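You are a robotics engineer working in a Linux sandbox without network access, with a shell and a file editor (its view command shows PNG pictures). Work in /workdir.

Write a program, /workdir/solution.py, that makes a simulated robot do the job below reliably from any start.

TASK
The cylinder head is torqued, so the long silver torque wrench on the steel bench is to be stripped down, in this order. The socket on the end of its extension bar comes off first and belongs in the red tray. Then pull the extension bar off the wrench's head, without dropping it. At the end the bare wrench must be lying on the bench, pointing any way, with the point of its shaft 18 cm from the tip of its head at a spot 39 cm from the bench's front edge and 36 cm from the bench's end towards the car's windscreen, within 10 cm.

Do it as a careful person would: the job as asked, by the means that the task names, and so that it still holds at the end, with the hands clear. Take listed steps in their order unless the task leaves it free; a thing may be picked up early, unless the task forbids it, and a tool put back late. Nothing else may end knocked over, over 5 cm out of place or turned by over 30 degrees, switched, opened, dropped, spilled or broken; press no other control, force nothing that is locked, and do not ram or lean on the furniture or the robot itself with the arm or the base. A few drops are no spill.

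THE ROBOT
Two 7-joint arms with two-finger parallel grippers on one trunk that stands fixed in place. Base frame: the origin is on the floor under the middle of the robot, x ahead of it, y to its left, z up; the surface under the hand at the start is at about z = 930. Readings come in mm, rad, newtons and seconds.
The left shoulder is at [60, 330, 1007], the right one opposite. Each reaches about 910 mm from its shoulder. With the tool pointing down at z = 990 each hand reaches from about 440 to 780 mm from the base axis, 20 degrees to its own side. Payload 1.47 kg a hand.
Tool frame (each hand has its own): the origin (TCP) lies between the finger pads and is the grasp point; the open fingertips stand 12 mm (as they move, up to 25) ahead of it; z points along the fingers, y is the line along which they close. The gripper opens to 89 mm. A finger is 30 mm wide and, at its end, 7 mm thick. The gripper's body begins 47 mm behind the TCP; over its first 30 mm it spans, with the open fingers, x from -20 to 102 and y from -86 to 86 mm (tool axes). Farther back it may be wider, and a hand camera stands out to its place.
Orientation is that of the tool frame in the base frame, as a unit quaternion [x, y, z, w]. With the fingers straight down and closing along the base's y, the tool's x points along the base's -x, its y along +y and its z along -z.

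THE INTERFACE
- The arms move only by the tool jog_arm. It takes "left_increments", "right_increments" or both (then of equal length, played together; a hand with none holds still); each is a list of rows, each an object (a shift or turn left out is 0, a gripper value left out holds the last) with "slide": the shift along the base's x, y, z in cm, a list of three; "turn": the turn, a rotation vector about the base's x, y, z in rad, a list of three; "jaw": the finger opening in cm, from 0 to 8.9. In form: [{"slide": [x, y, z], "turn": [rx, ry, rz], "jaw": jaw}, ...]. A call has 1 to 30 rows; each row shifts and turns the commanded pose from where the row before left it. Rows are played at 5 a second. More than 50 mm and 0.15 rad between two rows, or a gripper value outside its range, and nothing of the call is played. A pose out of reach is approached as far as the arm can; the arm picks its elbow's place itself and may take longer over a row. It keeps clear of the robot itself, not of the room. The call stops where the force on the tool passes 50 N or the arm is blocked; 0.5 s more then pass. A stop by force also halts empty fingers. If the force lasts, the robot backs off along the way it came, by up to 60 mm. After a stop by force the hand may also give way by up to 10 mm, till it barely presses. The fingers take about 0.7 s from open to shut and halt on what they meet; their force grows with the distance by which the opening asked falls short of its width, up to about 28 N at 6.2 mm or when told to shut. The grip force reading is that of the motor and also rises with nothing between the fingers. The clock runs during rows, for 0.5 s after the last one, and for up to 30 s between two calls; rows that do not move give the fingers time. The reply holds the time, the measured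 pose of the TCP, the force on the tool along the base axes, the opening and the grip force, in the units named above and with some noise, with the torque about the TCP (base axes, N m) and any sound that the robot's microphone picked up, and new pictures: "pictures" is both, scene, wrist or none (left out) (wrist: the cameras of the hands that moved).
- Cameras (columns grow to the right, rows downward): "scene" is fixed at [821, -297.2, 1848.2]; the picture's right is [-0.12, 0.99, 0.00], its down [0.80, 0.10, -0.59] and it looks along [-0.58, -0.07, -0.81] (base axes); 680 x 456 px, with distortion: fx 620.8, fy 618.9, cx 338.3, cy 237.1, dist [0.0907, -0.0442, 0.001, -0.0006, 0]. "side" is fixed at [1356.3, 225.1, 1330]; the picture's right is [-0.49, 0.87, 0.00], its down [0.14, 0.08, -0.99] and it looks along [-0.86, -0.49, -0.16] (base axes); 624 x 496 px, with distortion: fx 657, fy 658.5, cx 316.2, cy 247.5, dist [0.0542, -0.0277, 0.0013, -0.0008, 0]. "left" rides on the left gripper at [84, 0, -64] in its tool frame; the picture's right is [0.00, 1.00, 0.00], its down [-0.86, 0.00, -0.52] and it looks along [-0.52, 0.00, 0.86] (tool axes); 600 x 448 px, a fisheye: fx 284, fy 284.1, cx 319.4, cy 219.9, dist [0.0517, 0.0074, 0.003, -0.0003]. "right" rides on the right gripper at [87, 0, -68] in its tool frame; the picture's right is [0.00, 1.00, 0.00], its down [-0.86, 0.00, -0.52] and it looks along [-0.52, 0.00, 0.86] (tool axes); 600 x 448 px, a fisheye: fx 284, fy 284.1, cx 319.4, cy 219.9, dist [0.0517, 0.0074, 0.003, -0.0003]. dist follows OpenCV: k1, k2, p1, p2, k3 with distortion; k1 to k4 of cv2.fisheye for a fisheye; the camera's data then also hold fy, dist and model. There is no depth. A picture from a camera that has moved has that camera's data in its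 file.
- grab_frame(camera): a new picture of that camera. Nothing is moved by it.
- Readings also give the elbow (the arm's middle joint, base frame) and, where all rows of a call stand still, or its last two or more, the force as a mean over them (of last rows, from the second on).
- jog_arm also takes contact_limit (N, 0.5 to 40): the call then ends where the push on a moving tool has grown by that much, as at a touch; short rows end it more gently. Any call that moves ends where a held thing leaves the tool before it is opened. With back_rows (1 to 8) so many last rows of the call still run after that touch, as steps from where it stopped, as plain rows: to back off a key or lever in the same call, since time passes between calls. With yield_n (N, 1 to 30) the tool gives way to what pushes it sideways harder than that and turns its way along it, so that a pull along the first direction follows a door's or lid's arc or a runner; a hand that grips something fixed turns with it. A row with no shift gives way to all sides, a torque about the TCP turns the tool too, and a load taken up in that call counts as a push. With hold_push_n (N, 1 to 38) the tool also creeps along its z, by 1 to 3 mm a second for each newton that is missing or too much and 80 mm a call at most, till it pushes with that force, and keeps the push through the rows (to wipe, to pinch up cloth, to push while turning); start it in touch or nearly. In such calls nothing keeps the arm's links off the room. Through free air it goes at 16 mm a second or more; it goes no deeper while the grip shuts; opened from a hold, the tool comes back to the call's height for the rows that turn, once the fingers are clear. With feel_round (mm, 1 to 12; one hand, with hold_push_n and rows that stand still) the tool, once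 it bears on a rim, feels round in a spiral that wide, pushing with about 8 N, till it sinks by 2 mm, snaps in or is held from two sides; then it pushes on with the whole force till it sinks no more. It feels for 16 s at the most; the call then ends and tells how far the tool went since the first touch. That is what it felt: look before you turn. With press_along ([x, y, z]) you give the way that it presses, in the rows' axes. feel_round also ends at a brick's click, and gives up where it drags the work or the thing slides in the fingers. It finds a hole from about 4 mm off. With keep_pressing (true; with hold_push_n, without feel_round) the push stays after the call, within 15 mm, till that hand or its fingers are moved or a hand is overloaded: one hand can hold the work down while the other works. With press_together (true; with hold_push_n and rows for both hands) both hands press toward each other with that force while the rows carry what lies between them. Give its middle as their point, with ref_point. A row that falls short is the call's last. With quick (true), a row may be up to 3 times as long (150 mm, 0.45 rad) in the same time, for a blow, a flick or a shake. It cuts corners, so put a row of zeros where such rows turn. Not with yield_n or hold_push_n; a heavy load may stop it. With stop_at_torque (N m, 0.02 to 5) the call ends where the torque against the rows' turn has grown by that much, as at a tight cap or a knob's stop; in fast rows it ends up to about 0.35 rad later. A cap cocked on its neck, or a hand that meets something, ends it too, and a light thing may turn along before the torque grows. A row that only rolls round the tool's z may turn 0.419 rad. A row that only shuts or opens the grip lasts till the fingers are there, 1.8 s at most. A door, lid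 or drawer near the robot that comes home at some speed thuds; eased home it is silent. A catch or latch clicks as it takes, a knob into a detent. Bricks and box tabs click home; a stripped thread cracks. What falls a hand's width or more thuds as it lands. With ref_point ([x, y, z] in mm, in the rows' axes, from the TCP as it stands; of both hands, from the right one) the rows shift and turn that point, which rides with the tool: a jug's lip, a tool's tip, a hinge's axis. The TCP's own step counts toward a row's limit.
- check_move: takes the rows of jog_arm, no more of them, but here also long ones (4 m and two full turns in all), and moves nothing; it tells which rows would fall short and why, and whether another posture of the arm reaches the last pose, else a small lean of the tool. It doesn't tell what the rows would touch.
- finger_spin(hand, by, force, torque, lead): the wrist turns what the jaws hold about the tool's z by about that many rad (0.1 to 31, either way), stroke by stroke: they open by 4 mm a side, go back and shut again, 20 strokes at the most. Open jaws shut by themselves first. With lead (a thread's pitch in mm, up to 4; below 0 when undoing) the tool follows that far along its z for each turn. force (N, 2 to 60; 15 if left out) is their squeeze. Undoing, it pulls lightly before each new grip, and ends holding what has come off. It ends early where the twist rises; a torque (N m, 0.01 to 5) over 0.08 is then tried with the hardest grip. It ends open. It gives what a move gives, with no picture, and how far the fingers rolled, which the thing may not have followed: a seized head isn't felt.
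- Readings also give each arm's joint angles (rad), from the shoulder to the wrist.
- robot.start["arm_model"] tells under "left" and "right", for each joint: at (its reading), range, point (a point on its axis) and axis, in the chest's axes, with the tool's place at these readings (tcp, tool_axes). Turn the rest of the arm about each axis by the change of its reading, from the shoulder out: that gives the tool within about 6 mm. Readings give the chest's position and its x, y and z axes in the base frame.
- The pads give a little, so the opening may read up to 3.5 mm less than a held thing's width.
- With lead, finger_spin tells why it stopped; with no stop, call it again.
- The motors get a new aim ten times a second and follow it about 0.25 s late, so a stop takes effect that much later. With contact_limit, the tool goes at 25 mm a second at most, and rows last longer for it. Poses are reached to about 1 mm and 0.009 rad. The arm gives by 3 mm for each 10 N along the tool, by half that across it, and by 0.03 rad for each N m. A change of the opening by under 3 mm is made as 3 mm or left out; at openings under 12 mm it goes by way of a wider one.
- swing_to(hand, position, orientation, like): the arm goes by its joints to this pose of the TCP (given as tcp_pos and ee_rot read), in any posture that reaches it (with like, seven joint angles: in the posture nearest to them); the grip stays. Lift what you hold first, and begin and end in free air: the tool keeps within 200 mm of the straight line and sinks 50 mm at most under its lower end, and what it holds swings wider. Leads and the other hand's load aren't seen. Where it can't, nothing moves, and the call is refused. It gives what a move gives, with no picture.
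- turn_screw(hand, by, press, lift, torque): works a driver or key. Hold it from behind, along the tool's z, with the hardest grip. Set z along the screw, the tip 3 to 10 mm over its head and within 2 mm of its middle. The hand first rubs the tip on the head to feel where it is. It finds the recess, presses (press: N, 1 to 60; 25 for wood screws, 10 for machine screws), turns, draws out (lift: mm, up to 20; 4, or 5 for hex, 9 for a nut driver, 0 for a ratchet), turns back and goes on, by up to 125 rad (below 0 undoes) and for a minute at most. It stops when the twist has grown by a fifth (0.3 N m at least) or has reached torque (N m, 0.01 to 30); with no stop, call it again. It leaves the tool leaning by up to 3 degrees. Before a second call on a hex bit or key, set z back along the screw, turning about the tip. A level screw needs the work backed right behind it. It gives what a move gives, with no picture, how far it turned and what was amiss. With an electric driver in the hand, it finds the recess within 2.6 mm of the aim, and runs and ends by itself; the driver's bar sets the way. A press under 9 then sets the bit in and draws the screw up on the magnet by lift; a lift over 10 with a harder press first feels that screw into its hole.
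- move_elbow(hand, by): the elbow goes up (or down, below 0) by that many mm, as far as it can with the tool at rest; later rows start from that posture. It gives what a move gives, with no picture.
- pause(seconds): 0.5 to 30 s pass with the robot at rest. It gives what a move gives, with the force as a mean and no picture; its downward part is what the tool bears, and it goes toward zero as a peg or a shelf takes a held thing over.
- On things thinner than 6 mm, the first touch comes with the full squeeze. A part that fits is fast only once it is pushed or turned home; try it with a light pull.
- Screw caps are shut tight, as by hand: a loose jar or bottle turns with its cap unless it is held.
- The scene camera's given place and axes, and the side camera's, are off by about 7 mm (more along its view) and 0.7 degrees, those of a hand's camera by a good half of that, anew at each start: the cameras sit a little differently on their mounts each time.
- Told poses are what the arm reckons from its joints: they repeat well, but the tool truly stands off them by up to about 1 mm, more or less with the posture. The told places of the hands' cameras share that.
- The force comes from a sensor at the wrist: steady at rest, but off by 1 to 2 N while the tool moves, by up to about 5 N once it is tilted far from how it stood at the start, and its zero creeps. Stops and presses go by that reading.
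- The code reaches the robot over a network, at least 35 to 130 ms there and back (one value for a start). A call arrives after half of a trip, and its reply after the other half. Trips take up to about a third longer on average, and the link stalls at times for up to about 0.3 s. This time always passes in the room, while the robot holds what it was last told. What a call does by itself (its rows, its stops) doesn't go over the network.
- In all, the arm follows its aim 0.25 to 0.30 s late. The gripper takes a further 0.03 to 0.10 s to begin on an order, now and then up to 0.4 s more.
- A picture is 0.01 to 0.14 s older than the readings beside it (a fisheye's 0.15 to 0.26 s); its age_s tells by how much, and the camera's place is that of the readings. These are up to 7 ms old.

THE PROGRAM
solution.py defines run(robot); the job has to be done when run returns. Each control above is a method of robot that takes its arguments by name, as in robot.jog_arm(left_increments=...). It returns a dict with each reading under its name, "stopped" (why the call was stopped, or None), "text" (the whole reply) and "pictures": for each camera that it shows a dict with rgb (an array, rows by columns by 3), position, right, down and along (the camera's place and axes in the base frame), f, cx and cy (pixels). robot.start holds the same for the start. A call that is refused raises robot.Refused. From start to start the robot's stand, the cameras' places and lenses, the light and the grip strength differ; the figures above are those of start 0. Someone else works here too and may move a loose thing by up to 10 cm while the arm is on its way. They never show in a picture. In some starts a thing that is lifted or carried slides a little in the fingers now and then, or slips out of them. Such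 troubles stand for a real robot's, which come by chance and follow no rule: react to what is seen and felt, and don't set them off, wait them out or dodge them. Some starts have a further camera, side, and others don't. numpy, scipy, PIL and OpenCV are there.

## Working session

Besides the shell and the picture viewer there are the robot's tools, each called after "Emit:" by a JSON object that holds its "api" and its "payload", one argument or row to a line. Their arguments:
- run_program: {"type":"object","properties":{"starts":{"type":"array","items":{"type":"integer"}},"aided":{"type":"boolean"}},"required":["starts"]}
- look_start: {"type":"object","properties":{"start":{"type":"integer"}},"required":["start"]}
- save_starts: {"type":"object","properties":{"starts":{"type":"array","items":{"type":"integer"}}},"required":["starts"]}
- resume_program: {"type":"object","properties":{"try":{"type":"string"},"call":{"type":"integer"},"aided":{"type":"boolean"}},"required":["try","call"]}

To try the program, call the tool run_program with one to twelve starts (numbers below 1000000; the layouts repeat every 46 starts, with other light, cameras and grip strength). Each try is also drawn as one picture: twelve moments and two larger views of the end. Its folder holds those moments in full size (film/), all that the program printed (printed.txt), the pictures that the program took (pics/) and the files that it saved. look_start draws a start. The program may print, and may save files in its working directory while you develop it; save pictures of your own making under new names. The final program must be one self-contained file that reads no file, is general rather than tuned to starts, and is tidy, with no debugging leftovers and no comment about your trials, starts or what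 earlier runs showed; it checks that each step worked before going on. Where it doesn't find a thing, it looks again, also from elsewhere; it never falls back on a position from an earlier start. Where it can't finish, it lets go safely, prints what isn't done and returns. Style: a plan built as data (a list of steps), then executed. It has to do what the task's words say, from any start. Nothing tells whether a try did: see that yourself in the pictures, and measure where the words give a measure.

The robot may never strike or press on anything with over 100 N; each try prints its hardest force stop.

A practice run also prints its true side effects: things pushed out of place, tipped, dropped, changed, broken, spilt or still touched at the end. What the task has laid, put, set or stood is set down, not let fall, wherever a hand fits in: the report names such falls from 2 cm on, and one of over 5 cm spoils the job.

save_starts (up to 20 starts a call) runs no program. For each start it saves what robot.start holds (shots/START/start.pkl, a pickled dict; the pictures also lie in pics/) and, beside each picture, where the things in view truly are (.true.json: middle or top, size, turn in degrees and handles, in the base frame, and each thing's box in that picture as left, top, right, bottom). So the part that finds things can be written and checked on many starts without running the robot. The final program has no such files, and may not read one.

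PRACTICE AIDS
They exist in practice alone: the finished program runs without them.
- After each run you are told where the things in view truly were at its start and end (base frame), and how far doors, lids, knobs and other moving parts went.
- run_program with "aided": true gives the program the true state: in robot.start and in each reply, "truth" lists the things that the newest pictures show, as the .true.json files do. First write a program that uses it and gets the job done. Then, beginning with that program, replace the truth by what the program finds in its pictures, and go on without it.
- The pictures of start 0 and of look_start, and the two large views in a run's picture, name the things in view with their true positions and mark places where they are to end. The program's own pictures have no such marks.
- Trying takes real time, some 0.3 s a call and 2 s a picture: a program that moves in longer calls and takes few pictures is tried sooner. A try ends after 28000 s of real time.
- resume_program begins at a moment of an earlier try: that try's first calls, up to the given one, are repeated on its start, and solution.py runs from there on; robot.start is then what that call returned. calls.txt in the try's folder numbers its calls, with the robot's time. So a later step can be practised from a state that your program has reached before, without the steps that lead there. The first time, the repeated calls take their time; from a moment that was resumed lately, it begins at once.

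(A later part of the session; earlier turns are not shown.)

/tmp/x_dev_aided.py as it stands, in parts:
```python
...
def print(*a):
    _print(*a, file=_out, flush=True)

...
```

Emit:
{"api": "run_program", "payload": {
  "starts": [230,277,324,509,792,1093,4655,13868,23087,92027,414030,690044]
}}

```text
start 230: the program ran to its end; ended at 286 s after 155 calls; force stops 0; side effects: none; picture: runs/030_start230/film.png
truly, at the start (base frame, mm): extension bar middle [425.0, -426.0, 1024.0], turned -135.0 degrees; socket middle [425.0, -427.0, 1091.0], turned -135.0 degrees; red tray middle [230.0, -428.0, 941.0], turned -135.0 degrees; torque wrench middle [315.0, -534.0, 956.0], turned -135.0 degrees; steel bench middle top [389.0, -672.0, 930.0], turned -135.0 degrees
truly, at the end (base frame, mm): extension bar middle [366.0, -308.0, 992.0], turned -116.0 degrees; socket middle [233.0, -425.0, 953.0], turned -135.0 degrees; red tray middle [230.0, -428.0, 941.0], turned -135.0 degrees; torque wrench middle [400.0, -681.0, 956.0], turned -136.0 degrees; steel bench middle top [389.0, -672.0, 930.0], turned -135.0 degrees
truly, parts that move: torque wrench grip turns from 0 (shut) to 2448 (open) degrees: 360 at the start, 360 to 360 on the way, 360 at the end
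Done.

start 277: the program ran to its end; ended at 264 s after 153 calls; force stops 0; side effects: none; picture: runs/030_start277/film.png
truly, at the start (base frame, mm): extension bar middle [355.0, 495.0, 1024.0], turned -45.0 degrees; socket middle [356.0, 496.0, 1091.0], turned -45.0 degrees; red tray middle [355.0, 305.0, 941.0], turned -47.0 degrees; torque wrench middle [463.0, 386.0, 956.0], turned -45.0 degrees; steel bench middle top [601.0, 460.0, 930.0], turned -45.0 degrees
truly, at the end (base frame, mm): extension bar middle [236.0, 436.0, 992.0], turned -44.0 degrees; socket middle [355.0, 306.0, 953.0], turned -46.0 degrees; red tray middle [355.0, 305.0, 941.0], turned -47.0 degrees; torque wrench middle [595.0, 477.0, 956.0], turned -45.0 degrees; steel bench middle top [601.0, 460.0, 930.0], turned -45.0 degrees
truly, parts that move: torque wrench grip turns from 0 (shut) to 2448 (open) degrees: 360 at the start, 360 to 360 on the way, 360 at the end
Done.

start 324: the program ran to its end; ended at 276 s after 162 calls; force stops 0; side effects: none; picture: runs/030_start324/film.png
truly, at the start (base frame, mm): extension bar middle [601.0, 49.0, 1024.0], turned -90.0 degrees; socket middle [602.0, 49.0, 1091.0], turned -90.0 degrees; red tray middle [465.0, -90.0, 941.0], turned -90.0 degrees; torque wrench middle [600.0, -105.0, 956.0], turned -90.0 degrees; steel bench middle top [750.0, -150.0, 930.0], turned -90.0 degrees; torque wrench grip middle [600.0, -346.0, 947.0], turned to 360.0 degrees (shut 0.0, open 2448.0); old head bolt middle [712.0, 568.0, 943.0], turned -90.0 degrees; old head bolt middle [712.0, 628.0, 943.0], turned -90.0 degrees; old head bolt middle [712.0, 508.0, 943.0], turned -90.0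 degrees
truly, at the end (base frame, mm): extension bar middle [543.0, 172.0, 992.0], turned -82.0 degrees; socket middle [465.0, -89.0, 953.0], turned -91.0 degrees; red tray middle [465.0, -90.0, 941.0], turned -90.0 degrees; torque wrench middle [732.0, -144.0, 955.0], turned -91.0 degrees; steel bench middle top [750.0, -150.0, 930.0], turned -90.0 degrees
truly, parts that move: torque wrench grip turns from 0 (shut) to 2448 (open) degrees: 360 at the start, 360 to 360 on the way, 360 at the end
Done.

start 509: the program ran to its end; ended at 265 s after 153 calls; force stops 0; side effects: none; picture: runs/030_start509/film.png
truly, at the start (base frame, mm): extension bar middle [425.0, -426.0, 1024.0], turned -135.0 degrees; socket middle [425.0, -427.0, 1091.0], turned -135.0 degrees; red tray middle [230.0, -428.0, 941.0], turned -135.0 degrees; torque wrench middle [315.0, -534.0, 956.0], turned -135.0 degrees; steel bench middle top [389.0, -672.0, 930.0], turned -135.0 degrees
truly, at the end (base frame, mm): extension bar middle [484.0, -308.0, 992.0], turned -117.0 degrees; socket middle [230.0, -426.0, 953.0], turned -135.0 degrees; red tray middle [230.0, -428.0, 941.0], turned -135.0 degrees; torque wrench middle [406.0, -683.0, 956.0], turned -135.0 degrees; steel bench middle top [389.0, -672.0, 930.0], turned -135.0 degrees
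truly, parts that move: torque wrench grip turns from 0 (shut) to 2448 (open) degrees: 360 at the start, 360 to 360 on the way, 360 at the end
Done.

start 792: the program ran to its end; ended at 264 s after 153 calls; force stops 0; side effects: none; picture: runs/030_start792/film.png
truly, at the start (base frame, mm): extension bar middle [355.0, 495.0, 1024.0], turned -45.0 degrees; socket middle [356.0, 496.0, 1091.0], turned -45.0 degrees; red tray middle [355.0, 306.0, 941.0], turned -47.0 degrees; torque wrench middle [463.0, 386.0, 956.0], turned -45.0 degrees; steel bench middle top [601.0, 460.0, 930.0], turned -45.0 degrees
truly, at the end (base frame, mm): extension bar middle [306.0, 623.0, 992.0], turned -26.0 degrees; socket middle [355.0, 304.0, 953.0], turned -45.0 degrees; red tray middle [355.0, 306.0, 941.0], turned -47.0 degrees; torque wrench middle [600.0, 448.0, 956.0], turned -57.0 degrees; steel bench middle top [601.0, 460.0, 930.0], turned -45.0 degrees
truly, parts that move: torque wrench grip turns from 0 (shut) to 2448 (open) degrees: 360 at the start, 360 to 360.1 on the way, 360.1 at the end
Done.

start 1093: the program ran to its end; ended at 279 s after 164 calls; force stops 0; side effects: none; picture: runs/030_start1093/film.png
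truly, at the start (base frame, mm): extension bar middle [601.0, 49.0, 1024.0], turned -90.0 degrees; socket middle [602.0, 49.0, 1091.0], turned -90.0 degrees; red tray middle [465.0, -90.0, 941.0], turned -90.0 degrees; torque wrench middle [600.0, -105.0, 956.0], turned -90.0 degrees; steel bench middle top [750.0, -150.0, 930.0], turned -90.0 degrees; torque wrench grip middle [600.0, -346.0, 947.0], turned to 360.0 degrees (shut 0.0, open 2448.0); old head bolt middle [712.0, 568.0, 943.0], turned -90.0 degrees; old head bolt middle [712.0, 628.0, 943.0], turned -90.0 degrees; old head bolt middle [712.0, 508.0, 943.0], turned -90.0 degrees; steel tray middle [710.0, 570.0, 944.0], turned -90.0 degrees; old head bolt middle [708.0, 602.0, 943.0], turned 90.0 degrees; old head bolt middle [708.0, 542.0, 943.0], turned 90.0 degrees
truly, at the end (base frame, mm): extension bar middle [543.0, 170.0, 992.0], turned -81.0 degrees; socket middle [465.0, -88.0, 953.0], turned -92.0 degrees; red tray middle [465.0, -90.0, 941.0], turned -90.0 degrees; torque wrench middle [725.0, -144.0, 955.0], turned -91.0 degrees; steel bench middle top [750.0, -150.0, 930.0], turned -90.0 degrees
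truly, parts that move: torque wrench grip turns from 0 (shut) to 2448 (open) degrees: 360 at the start, 360 to 360 on the way, 360 at the end
Done.

start 4655: the program ran to its end; ended at 277 s after 154 calls; force stops 0; side effects: none; picture: runs/030_start4655/film.png
truly, at the start (base frame, mm): extension bar middle [425.0, -426.0, 1024.0], turned -135.0 degrees; socket middle [425.0, -427.0, 1091.0], turned -135.0 degrees; red tray middle [230.0, -428.0, 941.0], turned -135.0 degrees; torque wrench middle [315.0, -534.0, 956.0], turned -135.0 degrees; steel bench middle top [389.0, -672.0, 930.0], turned -135.0 degrees
truly, at the end (base frame, mm): extension bar middle [546.0, -368.0, 992.0], turned -125.0 degrees; socket middle [231.0, -425.0, 953.0], turned -135.0 degrees; red tray middle [230.0, -428.0, 941.0], turned -135.0 degrees; torque wrench middle [393.0, -664.0, 956.0], turned -123.0 degrees; steel bench middle top [389.0, -672.0, 930.0], turned -135.0 degrees
truly, parts that move: torque wrench grip turns from 0 (shut) to 2448 (open) degrees: 360 at the start, 360 to 360 on the way, 360 at the end
Done.

start 13868: the program ran to its end; ended at 271 s after 154 calls; force stops 0; side effects: none; picture: runs/030_start13868/film.png
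truly, at the start (base frame, mm): extension bar middle [355.0, 495.0, 1024.0], turned -45.0 degrees; socket middle [356.0, 496.0, 1091.0], turned -45.0 degrees; red tray middle [358.0, 302.0, 941.0], turned -45.0 degrees; torque wrench middle [463.0, 386.0, 956.0], turned -45.0 degrees; steel bench middle top [601.0, 460.0, 930.0], turned -45.0 degrees
truly, at the end (base frame, mm): extension bar middle [236.0, 438.0, 992.0], turned -44.0 degrees; socket middle [357.0, 303.0, 953.0], turned -46.0 degrees; red tray middle [358.0, 302.0, 941.0], turned -45.0 degrees; torque wrench middle [582.0, 461.0, 956.0], turned -57.0 degrees; steel bench middle top [601.0, 460.0, 930.0], turned -45.0 degrees
truly, parts that move: torque wrench grip turns from 0 (shut) to 2448 (open) degrees: 360 at the start, 360 to 360 on the way, 360 at the end
Done.

start 23087: the program ran to its end; ended at 272 s after 163 calls; force stops 0; side effects: none; picture: runs/030_start23087/film.png
truly, at the start (base frame, mm): extension bar middle [601.0, 49.0, 1024.0], turned -90.0 degrees; socket middle [602.0, 49.0, 1091.0], turned -90.0 degrees; red tray middle [465.0, -90.0, 941.0], turned -90.0 degrees; torque wrench middle [600.0, -105.0, 956.0], turned -90.0 degrees; steel bench middle top [750.0, -150.0, 930.0], turned -90.0 degrees; torque wrench grip middle [600.0, -346.0, 947.0], turned to 360.0 degrees (shut 0.0, open 2448.0)
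truly, at the end (base frame, mm): extension bar middle [545.0, 171.0, 992.0], turned -82.0 degrees; socket middle [466.0, -88.0, 953.0], turned -91.0 degrees; red tray middle [465.0, -90.0, 941.0], turned -90.0 degrees; torque wrench middle [739.0, -143.0, 956.0], turned -102.0 degrees; steel bench middle top [750.0, -150.0, 930.0], turned -90.0 degrees
truly, parts that move: torque wrench grip turns from 0 (shut) to 2448 (open) degrees: 360 at the start, 360 to 360 on the way, 360 at the end
Done.

start 92027: the program ran to its end; ended at 279 s after 154 calls; force stops 0; side effects: none; picture: runs/030_start92027/film.png
truly, at the start (base frame, mm): extension bar middle [425.0, -426.0, 1024.0], turned -135.0 degrees; socket middle [425.0, -427.0, 1091.0], turned -135.0 degrees; red tray middle [230.0, -428.0, 941.0], turned -135.0 degrees; torque wrench middle [315.0, -534.0, 956.0], turned -135.0 degrees; steel bench middle top [389.0, -672.0, 930.0], turned -135.0 degrees
truly, at the end (base frame, mm): extension bar middle [484.0, -306.0, 992.0], turned -117.0 degrees; socket middle [231.0, -427.0, 953.0], turned -135.0 degrees; red tray middle [230.0, -428.0, 941.0], turned -135.0 degrees; torque wrench middle [408.0, -685.0, 956.0], turned -135.0 degrees; steel bench middle top [389.0, -672.0, 930.0], turned -135.0 degrees
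truly, parts that move: torque wrench grip turns from 0 (shut) to 2448 (open) degrees: 360 at the start, 360 to 360 on the way, 360 at the end
Done.

start 414030: the program ran to its end; ended at 270 s after 154 calls; force stops 0; side effects: none; picture: runs/030_start414030/film.png
truly, at the start (base frame, mm): extension bar middle [355.0, 495.0, 1024.0], turned -45.0 degrees; socket middle [356.0, 496.0, 1091.0], turned -45.0 degrees; red tray middle [358.0, 302.0, 941.0], turned -45.0 degrees; torque wrench middle [463.0, 386.0, 956.0], turned -45.0 degrees; steel bench middle top [601.0, 460.0, 930.0], turned -45.0 degrees
truly, at the end (base frame, mm): extension bar middle [295.0, 618.0, 992.0], turned -25.0 degrees; socket middle [358.0, 306.0, 953.0], turned -45.0 degrees; red tray middle [358.0, 302.0, 941.0], turned -45.0 degrees; torque wrench middle [599.0, 443.0, 956.0], turned -57.0 degrees; steel bench middle top [601.0, 460.0, 930.0], turned -45.0 degrees
truly, parts that move: torque wrench grip turns from 0 (shut) to 2448 (open) degrees: 360 at the start, 360 to 360 on the way, 360 at the end
Done.

start 690044: the program ran to its end; ended at 278 s after 163 calls; force stops 0; side effects: none; picture: runs/030_start690044/film.png
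truly, at the start (base frame, mm): extension bar middle [601.0, 49.0, 1024.0], turned -90.0 degrees; socket middle [602.0, 49.0, 1091.0], turned -90.0 degrees; red tray middle [465.0, -90.0, 941.0], turned -90.0 degrees; torque wrench middle [600.0, -105.0, 956.0], turned -90.0 degrees; steel bench middle top [750.0, -150.0, 930.0], turned -90.0 degrees; torque wrench grip middle [600.0, -346.0, 947.0], turned to 360.0 degrees (shut 0.0, open 2448.0)
truly, at the end (base frame, mm): extension bar middle [545.0, 169.0, 992.0], turned -84.0 degrees; socket middle [464.0, -90.0, 953.0], turned -92.0 degrees; red tray middle [465.0, -90.0, 941.0], turned -90.0 degrees; torque wrench middle [724.0, -149.0, 956.0], turned -102.0 degrees; steel bench middle top [750.0, -150.0, 930.0], turned -90.0 degrees
truly, parts that move: torque wrench grip turns from 0 (shut) to 2448 (open) degrees: 360 at the start, 360 to 360.1 on the way, 360.1 at the end
Done.
```

View /workdir/runs/030_start690044/film.png

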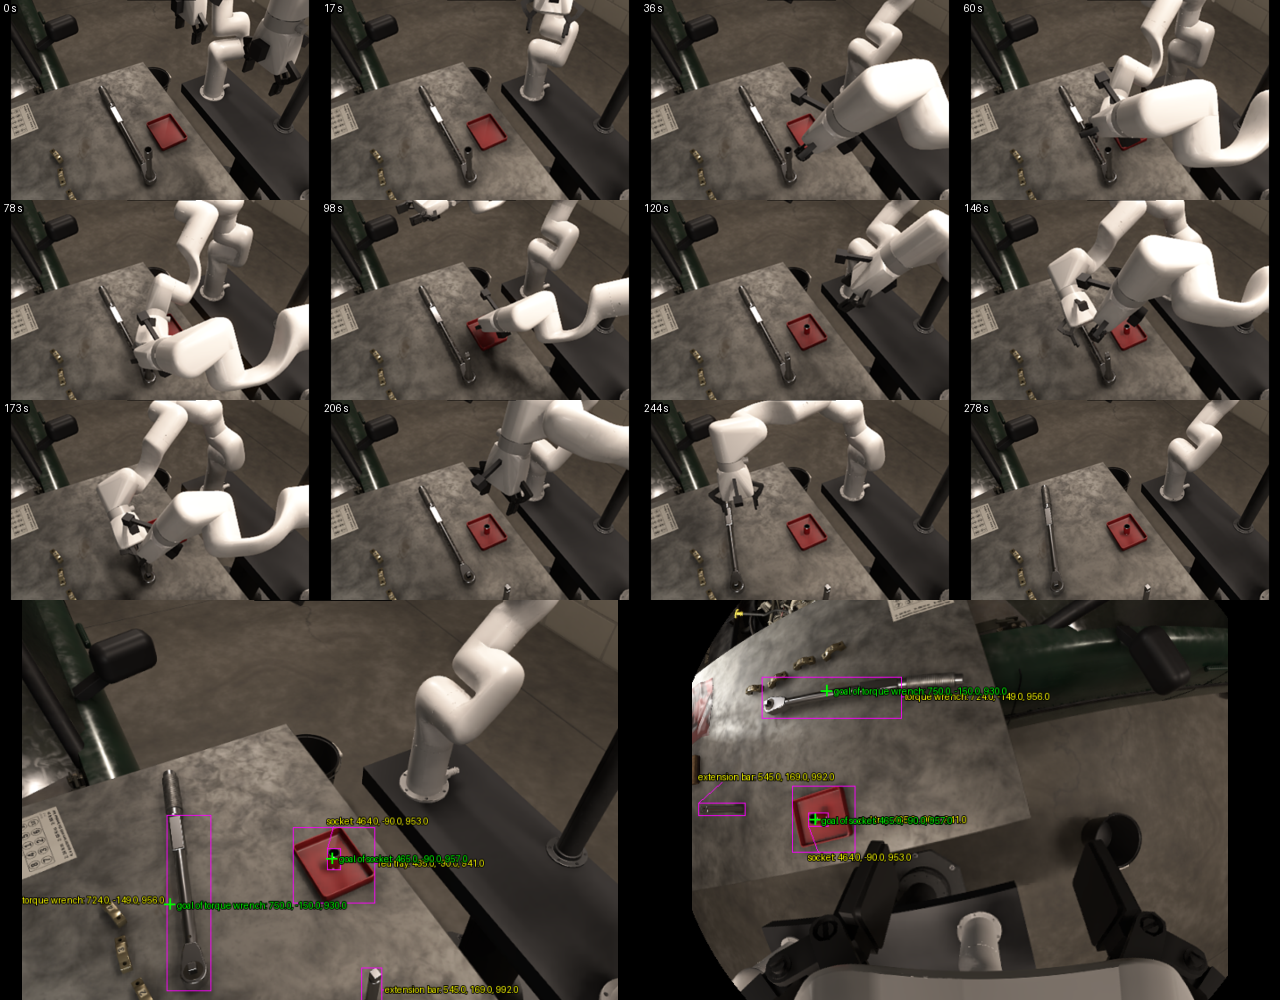

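View /workdir/runs/030_start414030/film.png

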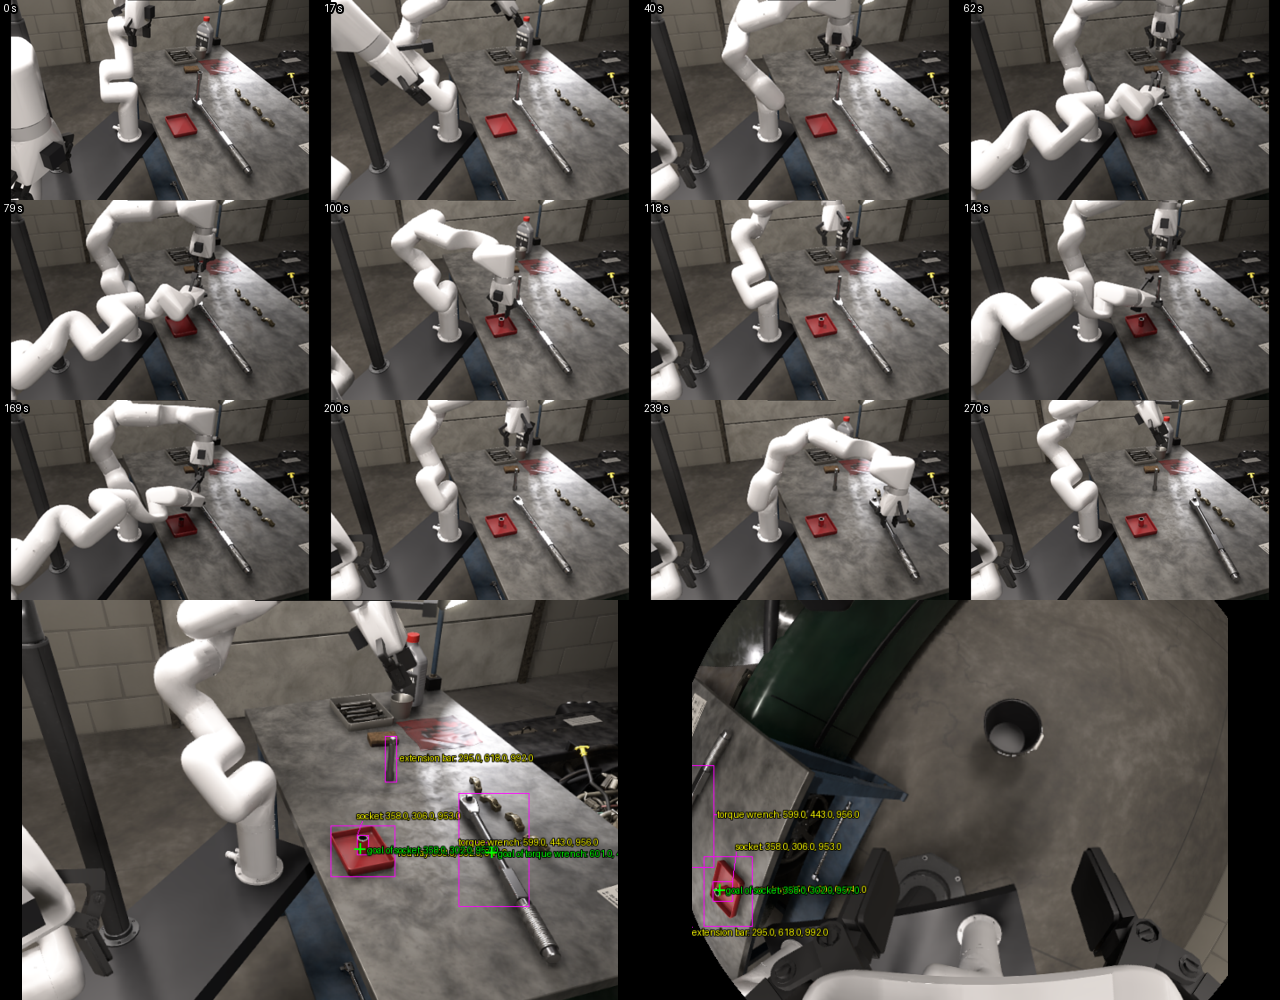

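```bash
cd /workdir && cmp solution.py final_v3.py && echo same; python3 - <<'E'
import numpy as np
g={'A':(389,-672),'C':(601,460),'B':(750,-150)}
e=[('A',400,-681),('C',595,477),('B',732,-144),('A',406,-683),('C',600,448),('B',725,-144),('A',393,-664),('C',582,461),('B',739,-143),('A',408,-685),('C',599,443),('B',724,-149)]
print([round(float(np.hypot(x-g[k][0],y-g[k][1]))) for k,x,y in e])
E
cat runs/030_*/printed.txt | sort | uniq -c; grep -n "#" solution.py | cut -c1-150
```

```text
same
[14, 18, 19, 20, 12, 26, 9, 19, 13, 23, 17, 26]
     12 Done.
18:# The wrench's spot: the shaft's point 180 from the tip goes 390 from the front edge, 360 from the end.
21:# The parts' sizes. Heights are above the bench, lengths run from the drive towards the grip.
26:# Along the wrench: where the flat of its head is pressed down, and where it balances when bare.
29:# Finger openings, the play round a thing in a tight place, and the shut fingertips' lower corner in the tool frame.
94:# ---------------------------------------------------------------- things and poses
204:# ---------------------------------------------------------------- the robot's shape and reach
323:# ---------------------------------------------------------------- moving the hands
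467:# ---------------------------------------------------------------- choosing two grips that fit together
469:# The TCP's heights on the shaft, on the bar and for a look; how far the bar stands ahead of it.
472:# How far a part is drawn off, and how far the wrench is lifted to be carried.
606:# ---------------------------------------------------------------- seeing
813:# An outline has a row for each of its points: the place, the tangent, and +1 for an edge or -1 for none.
895:# Search grids for fit_wrench: the blur, then (reach, step) along, across and in turn.
979:# ---------------------------------------------------------------- the job
981:# Looks all round: the hands' bearings from their shoulders, and how far out they are.
995:        self.in_doubt = False               # whether the top part is still on, after a pull that went wrong
996:        self.standing = np.empty((0, 4))    # the part that was stood on the bench, as balls
997:        self.stray = np.empty((0, 4))       # the socket while it lies astray, as a ball
998:        self.reach = 670.0                  # how far from its shoulder a hand may pull
999:        self.steady = self.pull = None      # the two hands' grips
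1000:        self.tried = []                     # the poses of the grips tried on the top part
1001:        self.ways_in = {}                   # for each hand that is down at the work, how it came in
1014:    # ---- getting out of the way
1061:    # ---- looking
1139:    # ---- pulling the top part off
1236:    # ---- setting parts down
1325:    # ---- moving the wrench
1416:# ---------------------------------------------------------------- the plan
```

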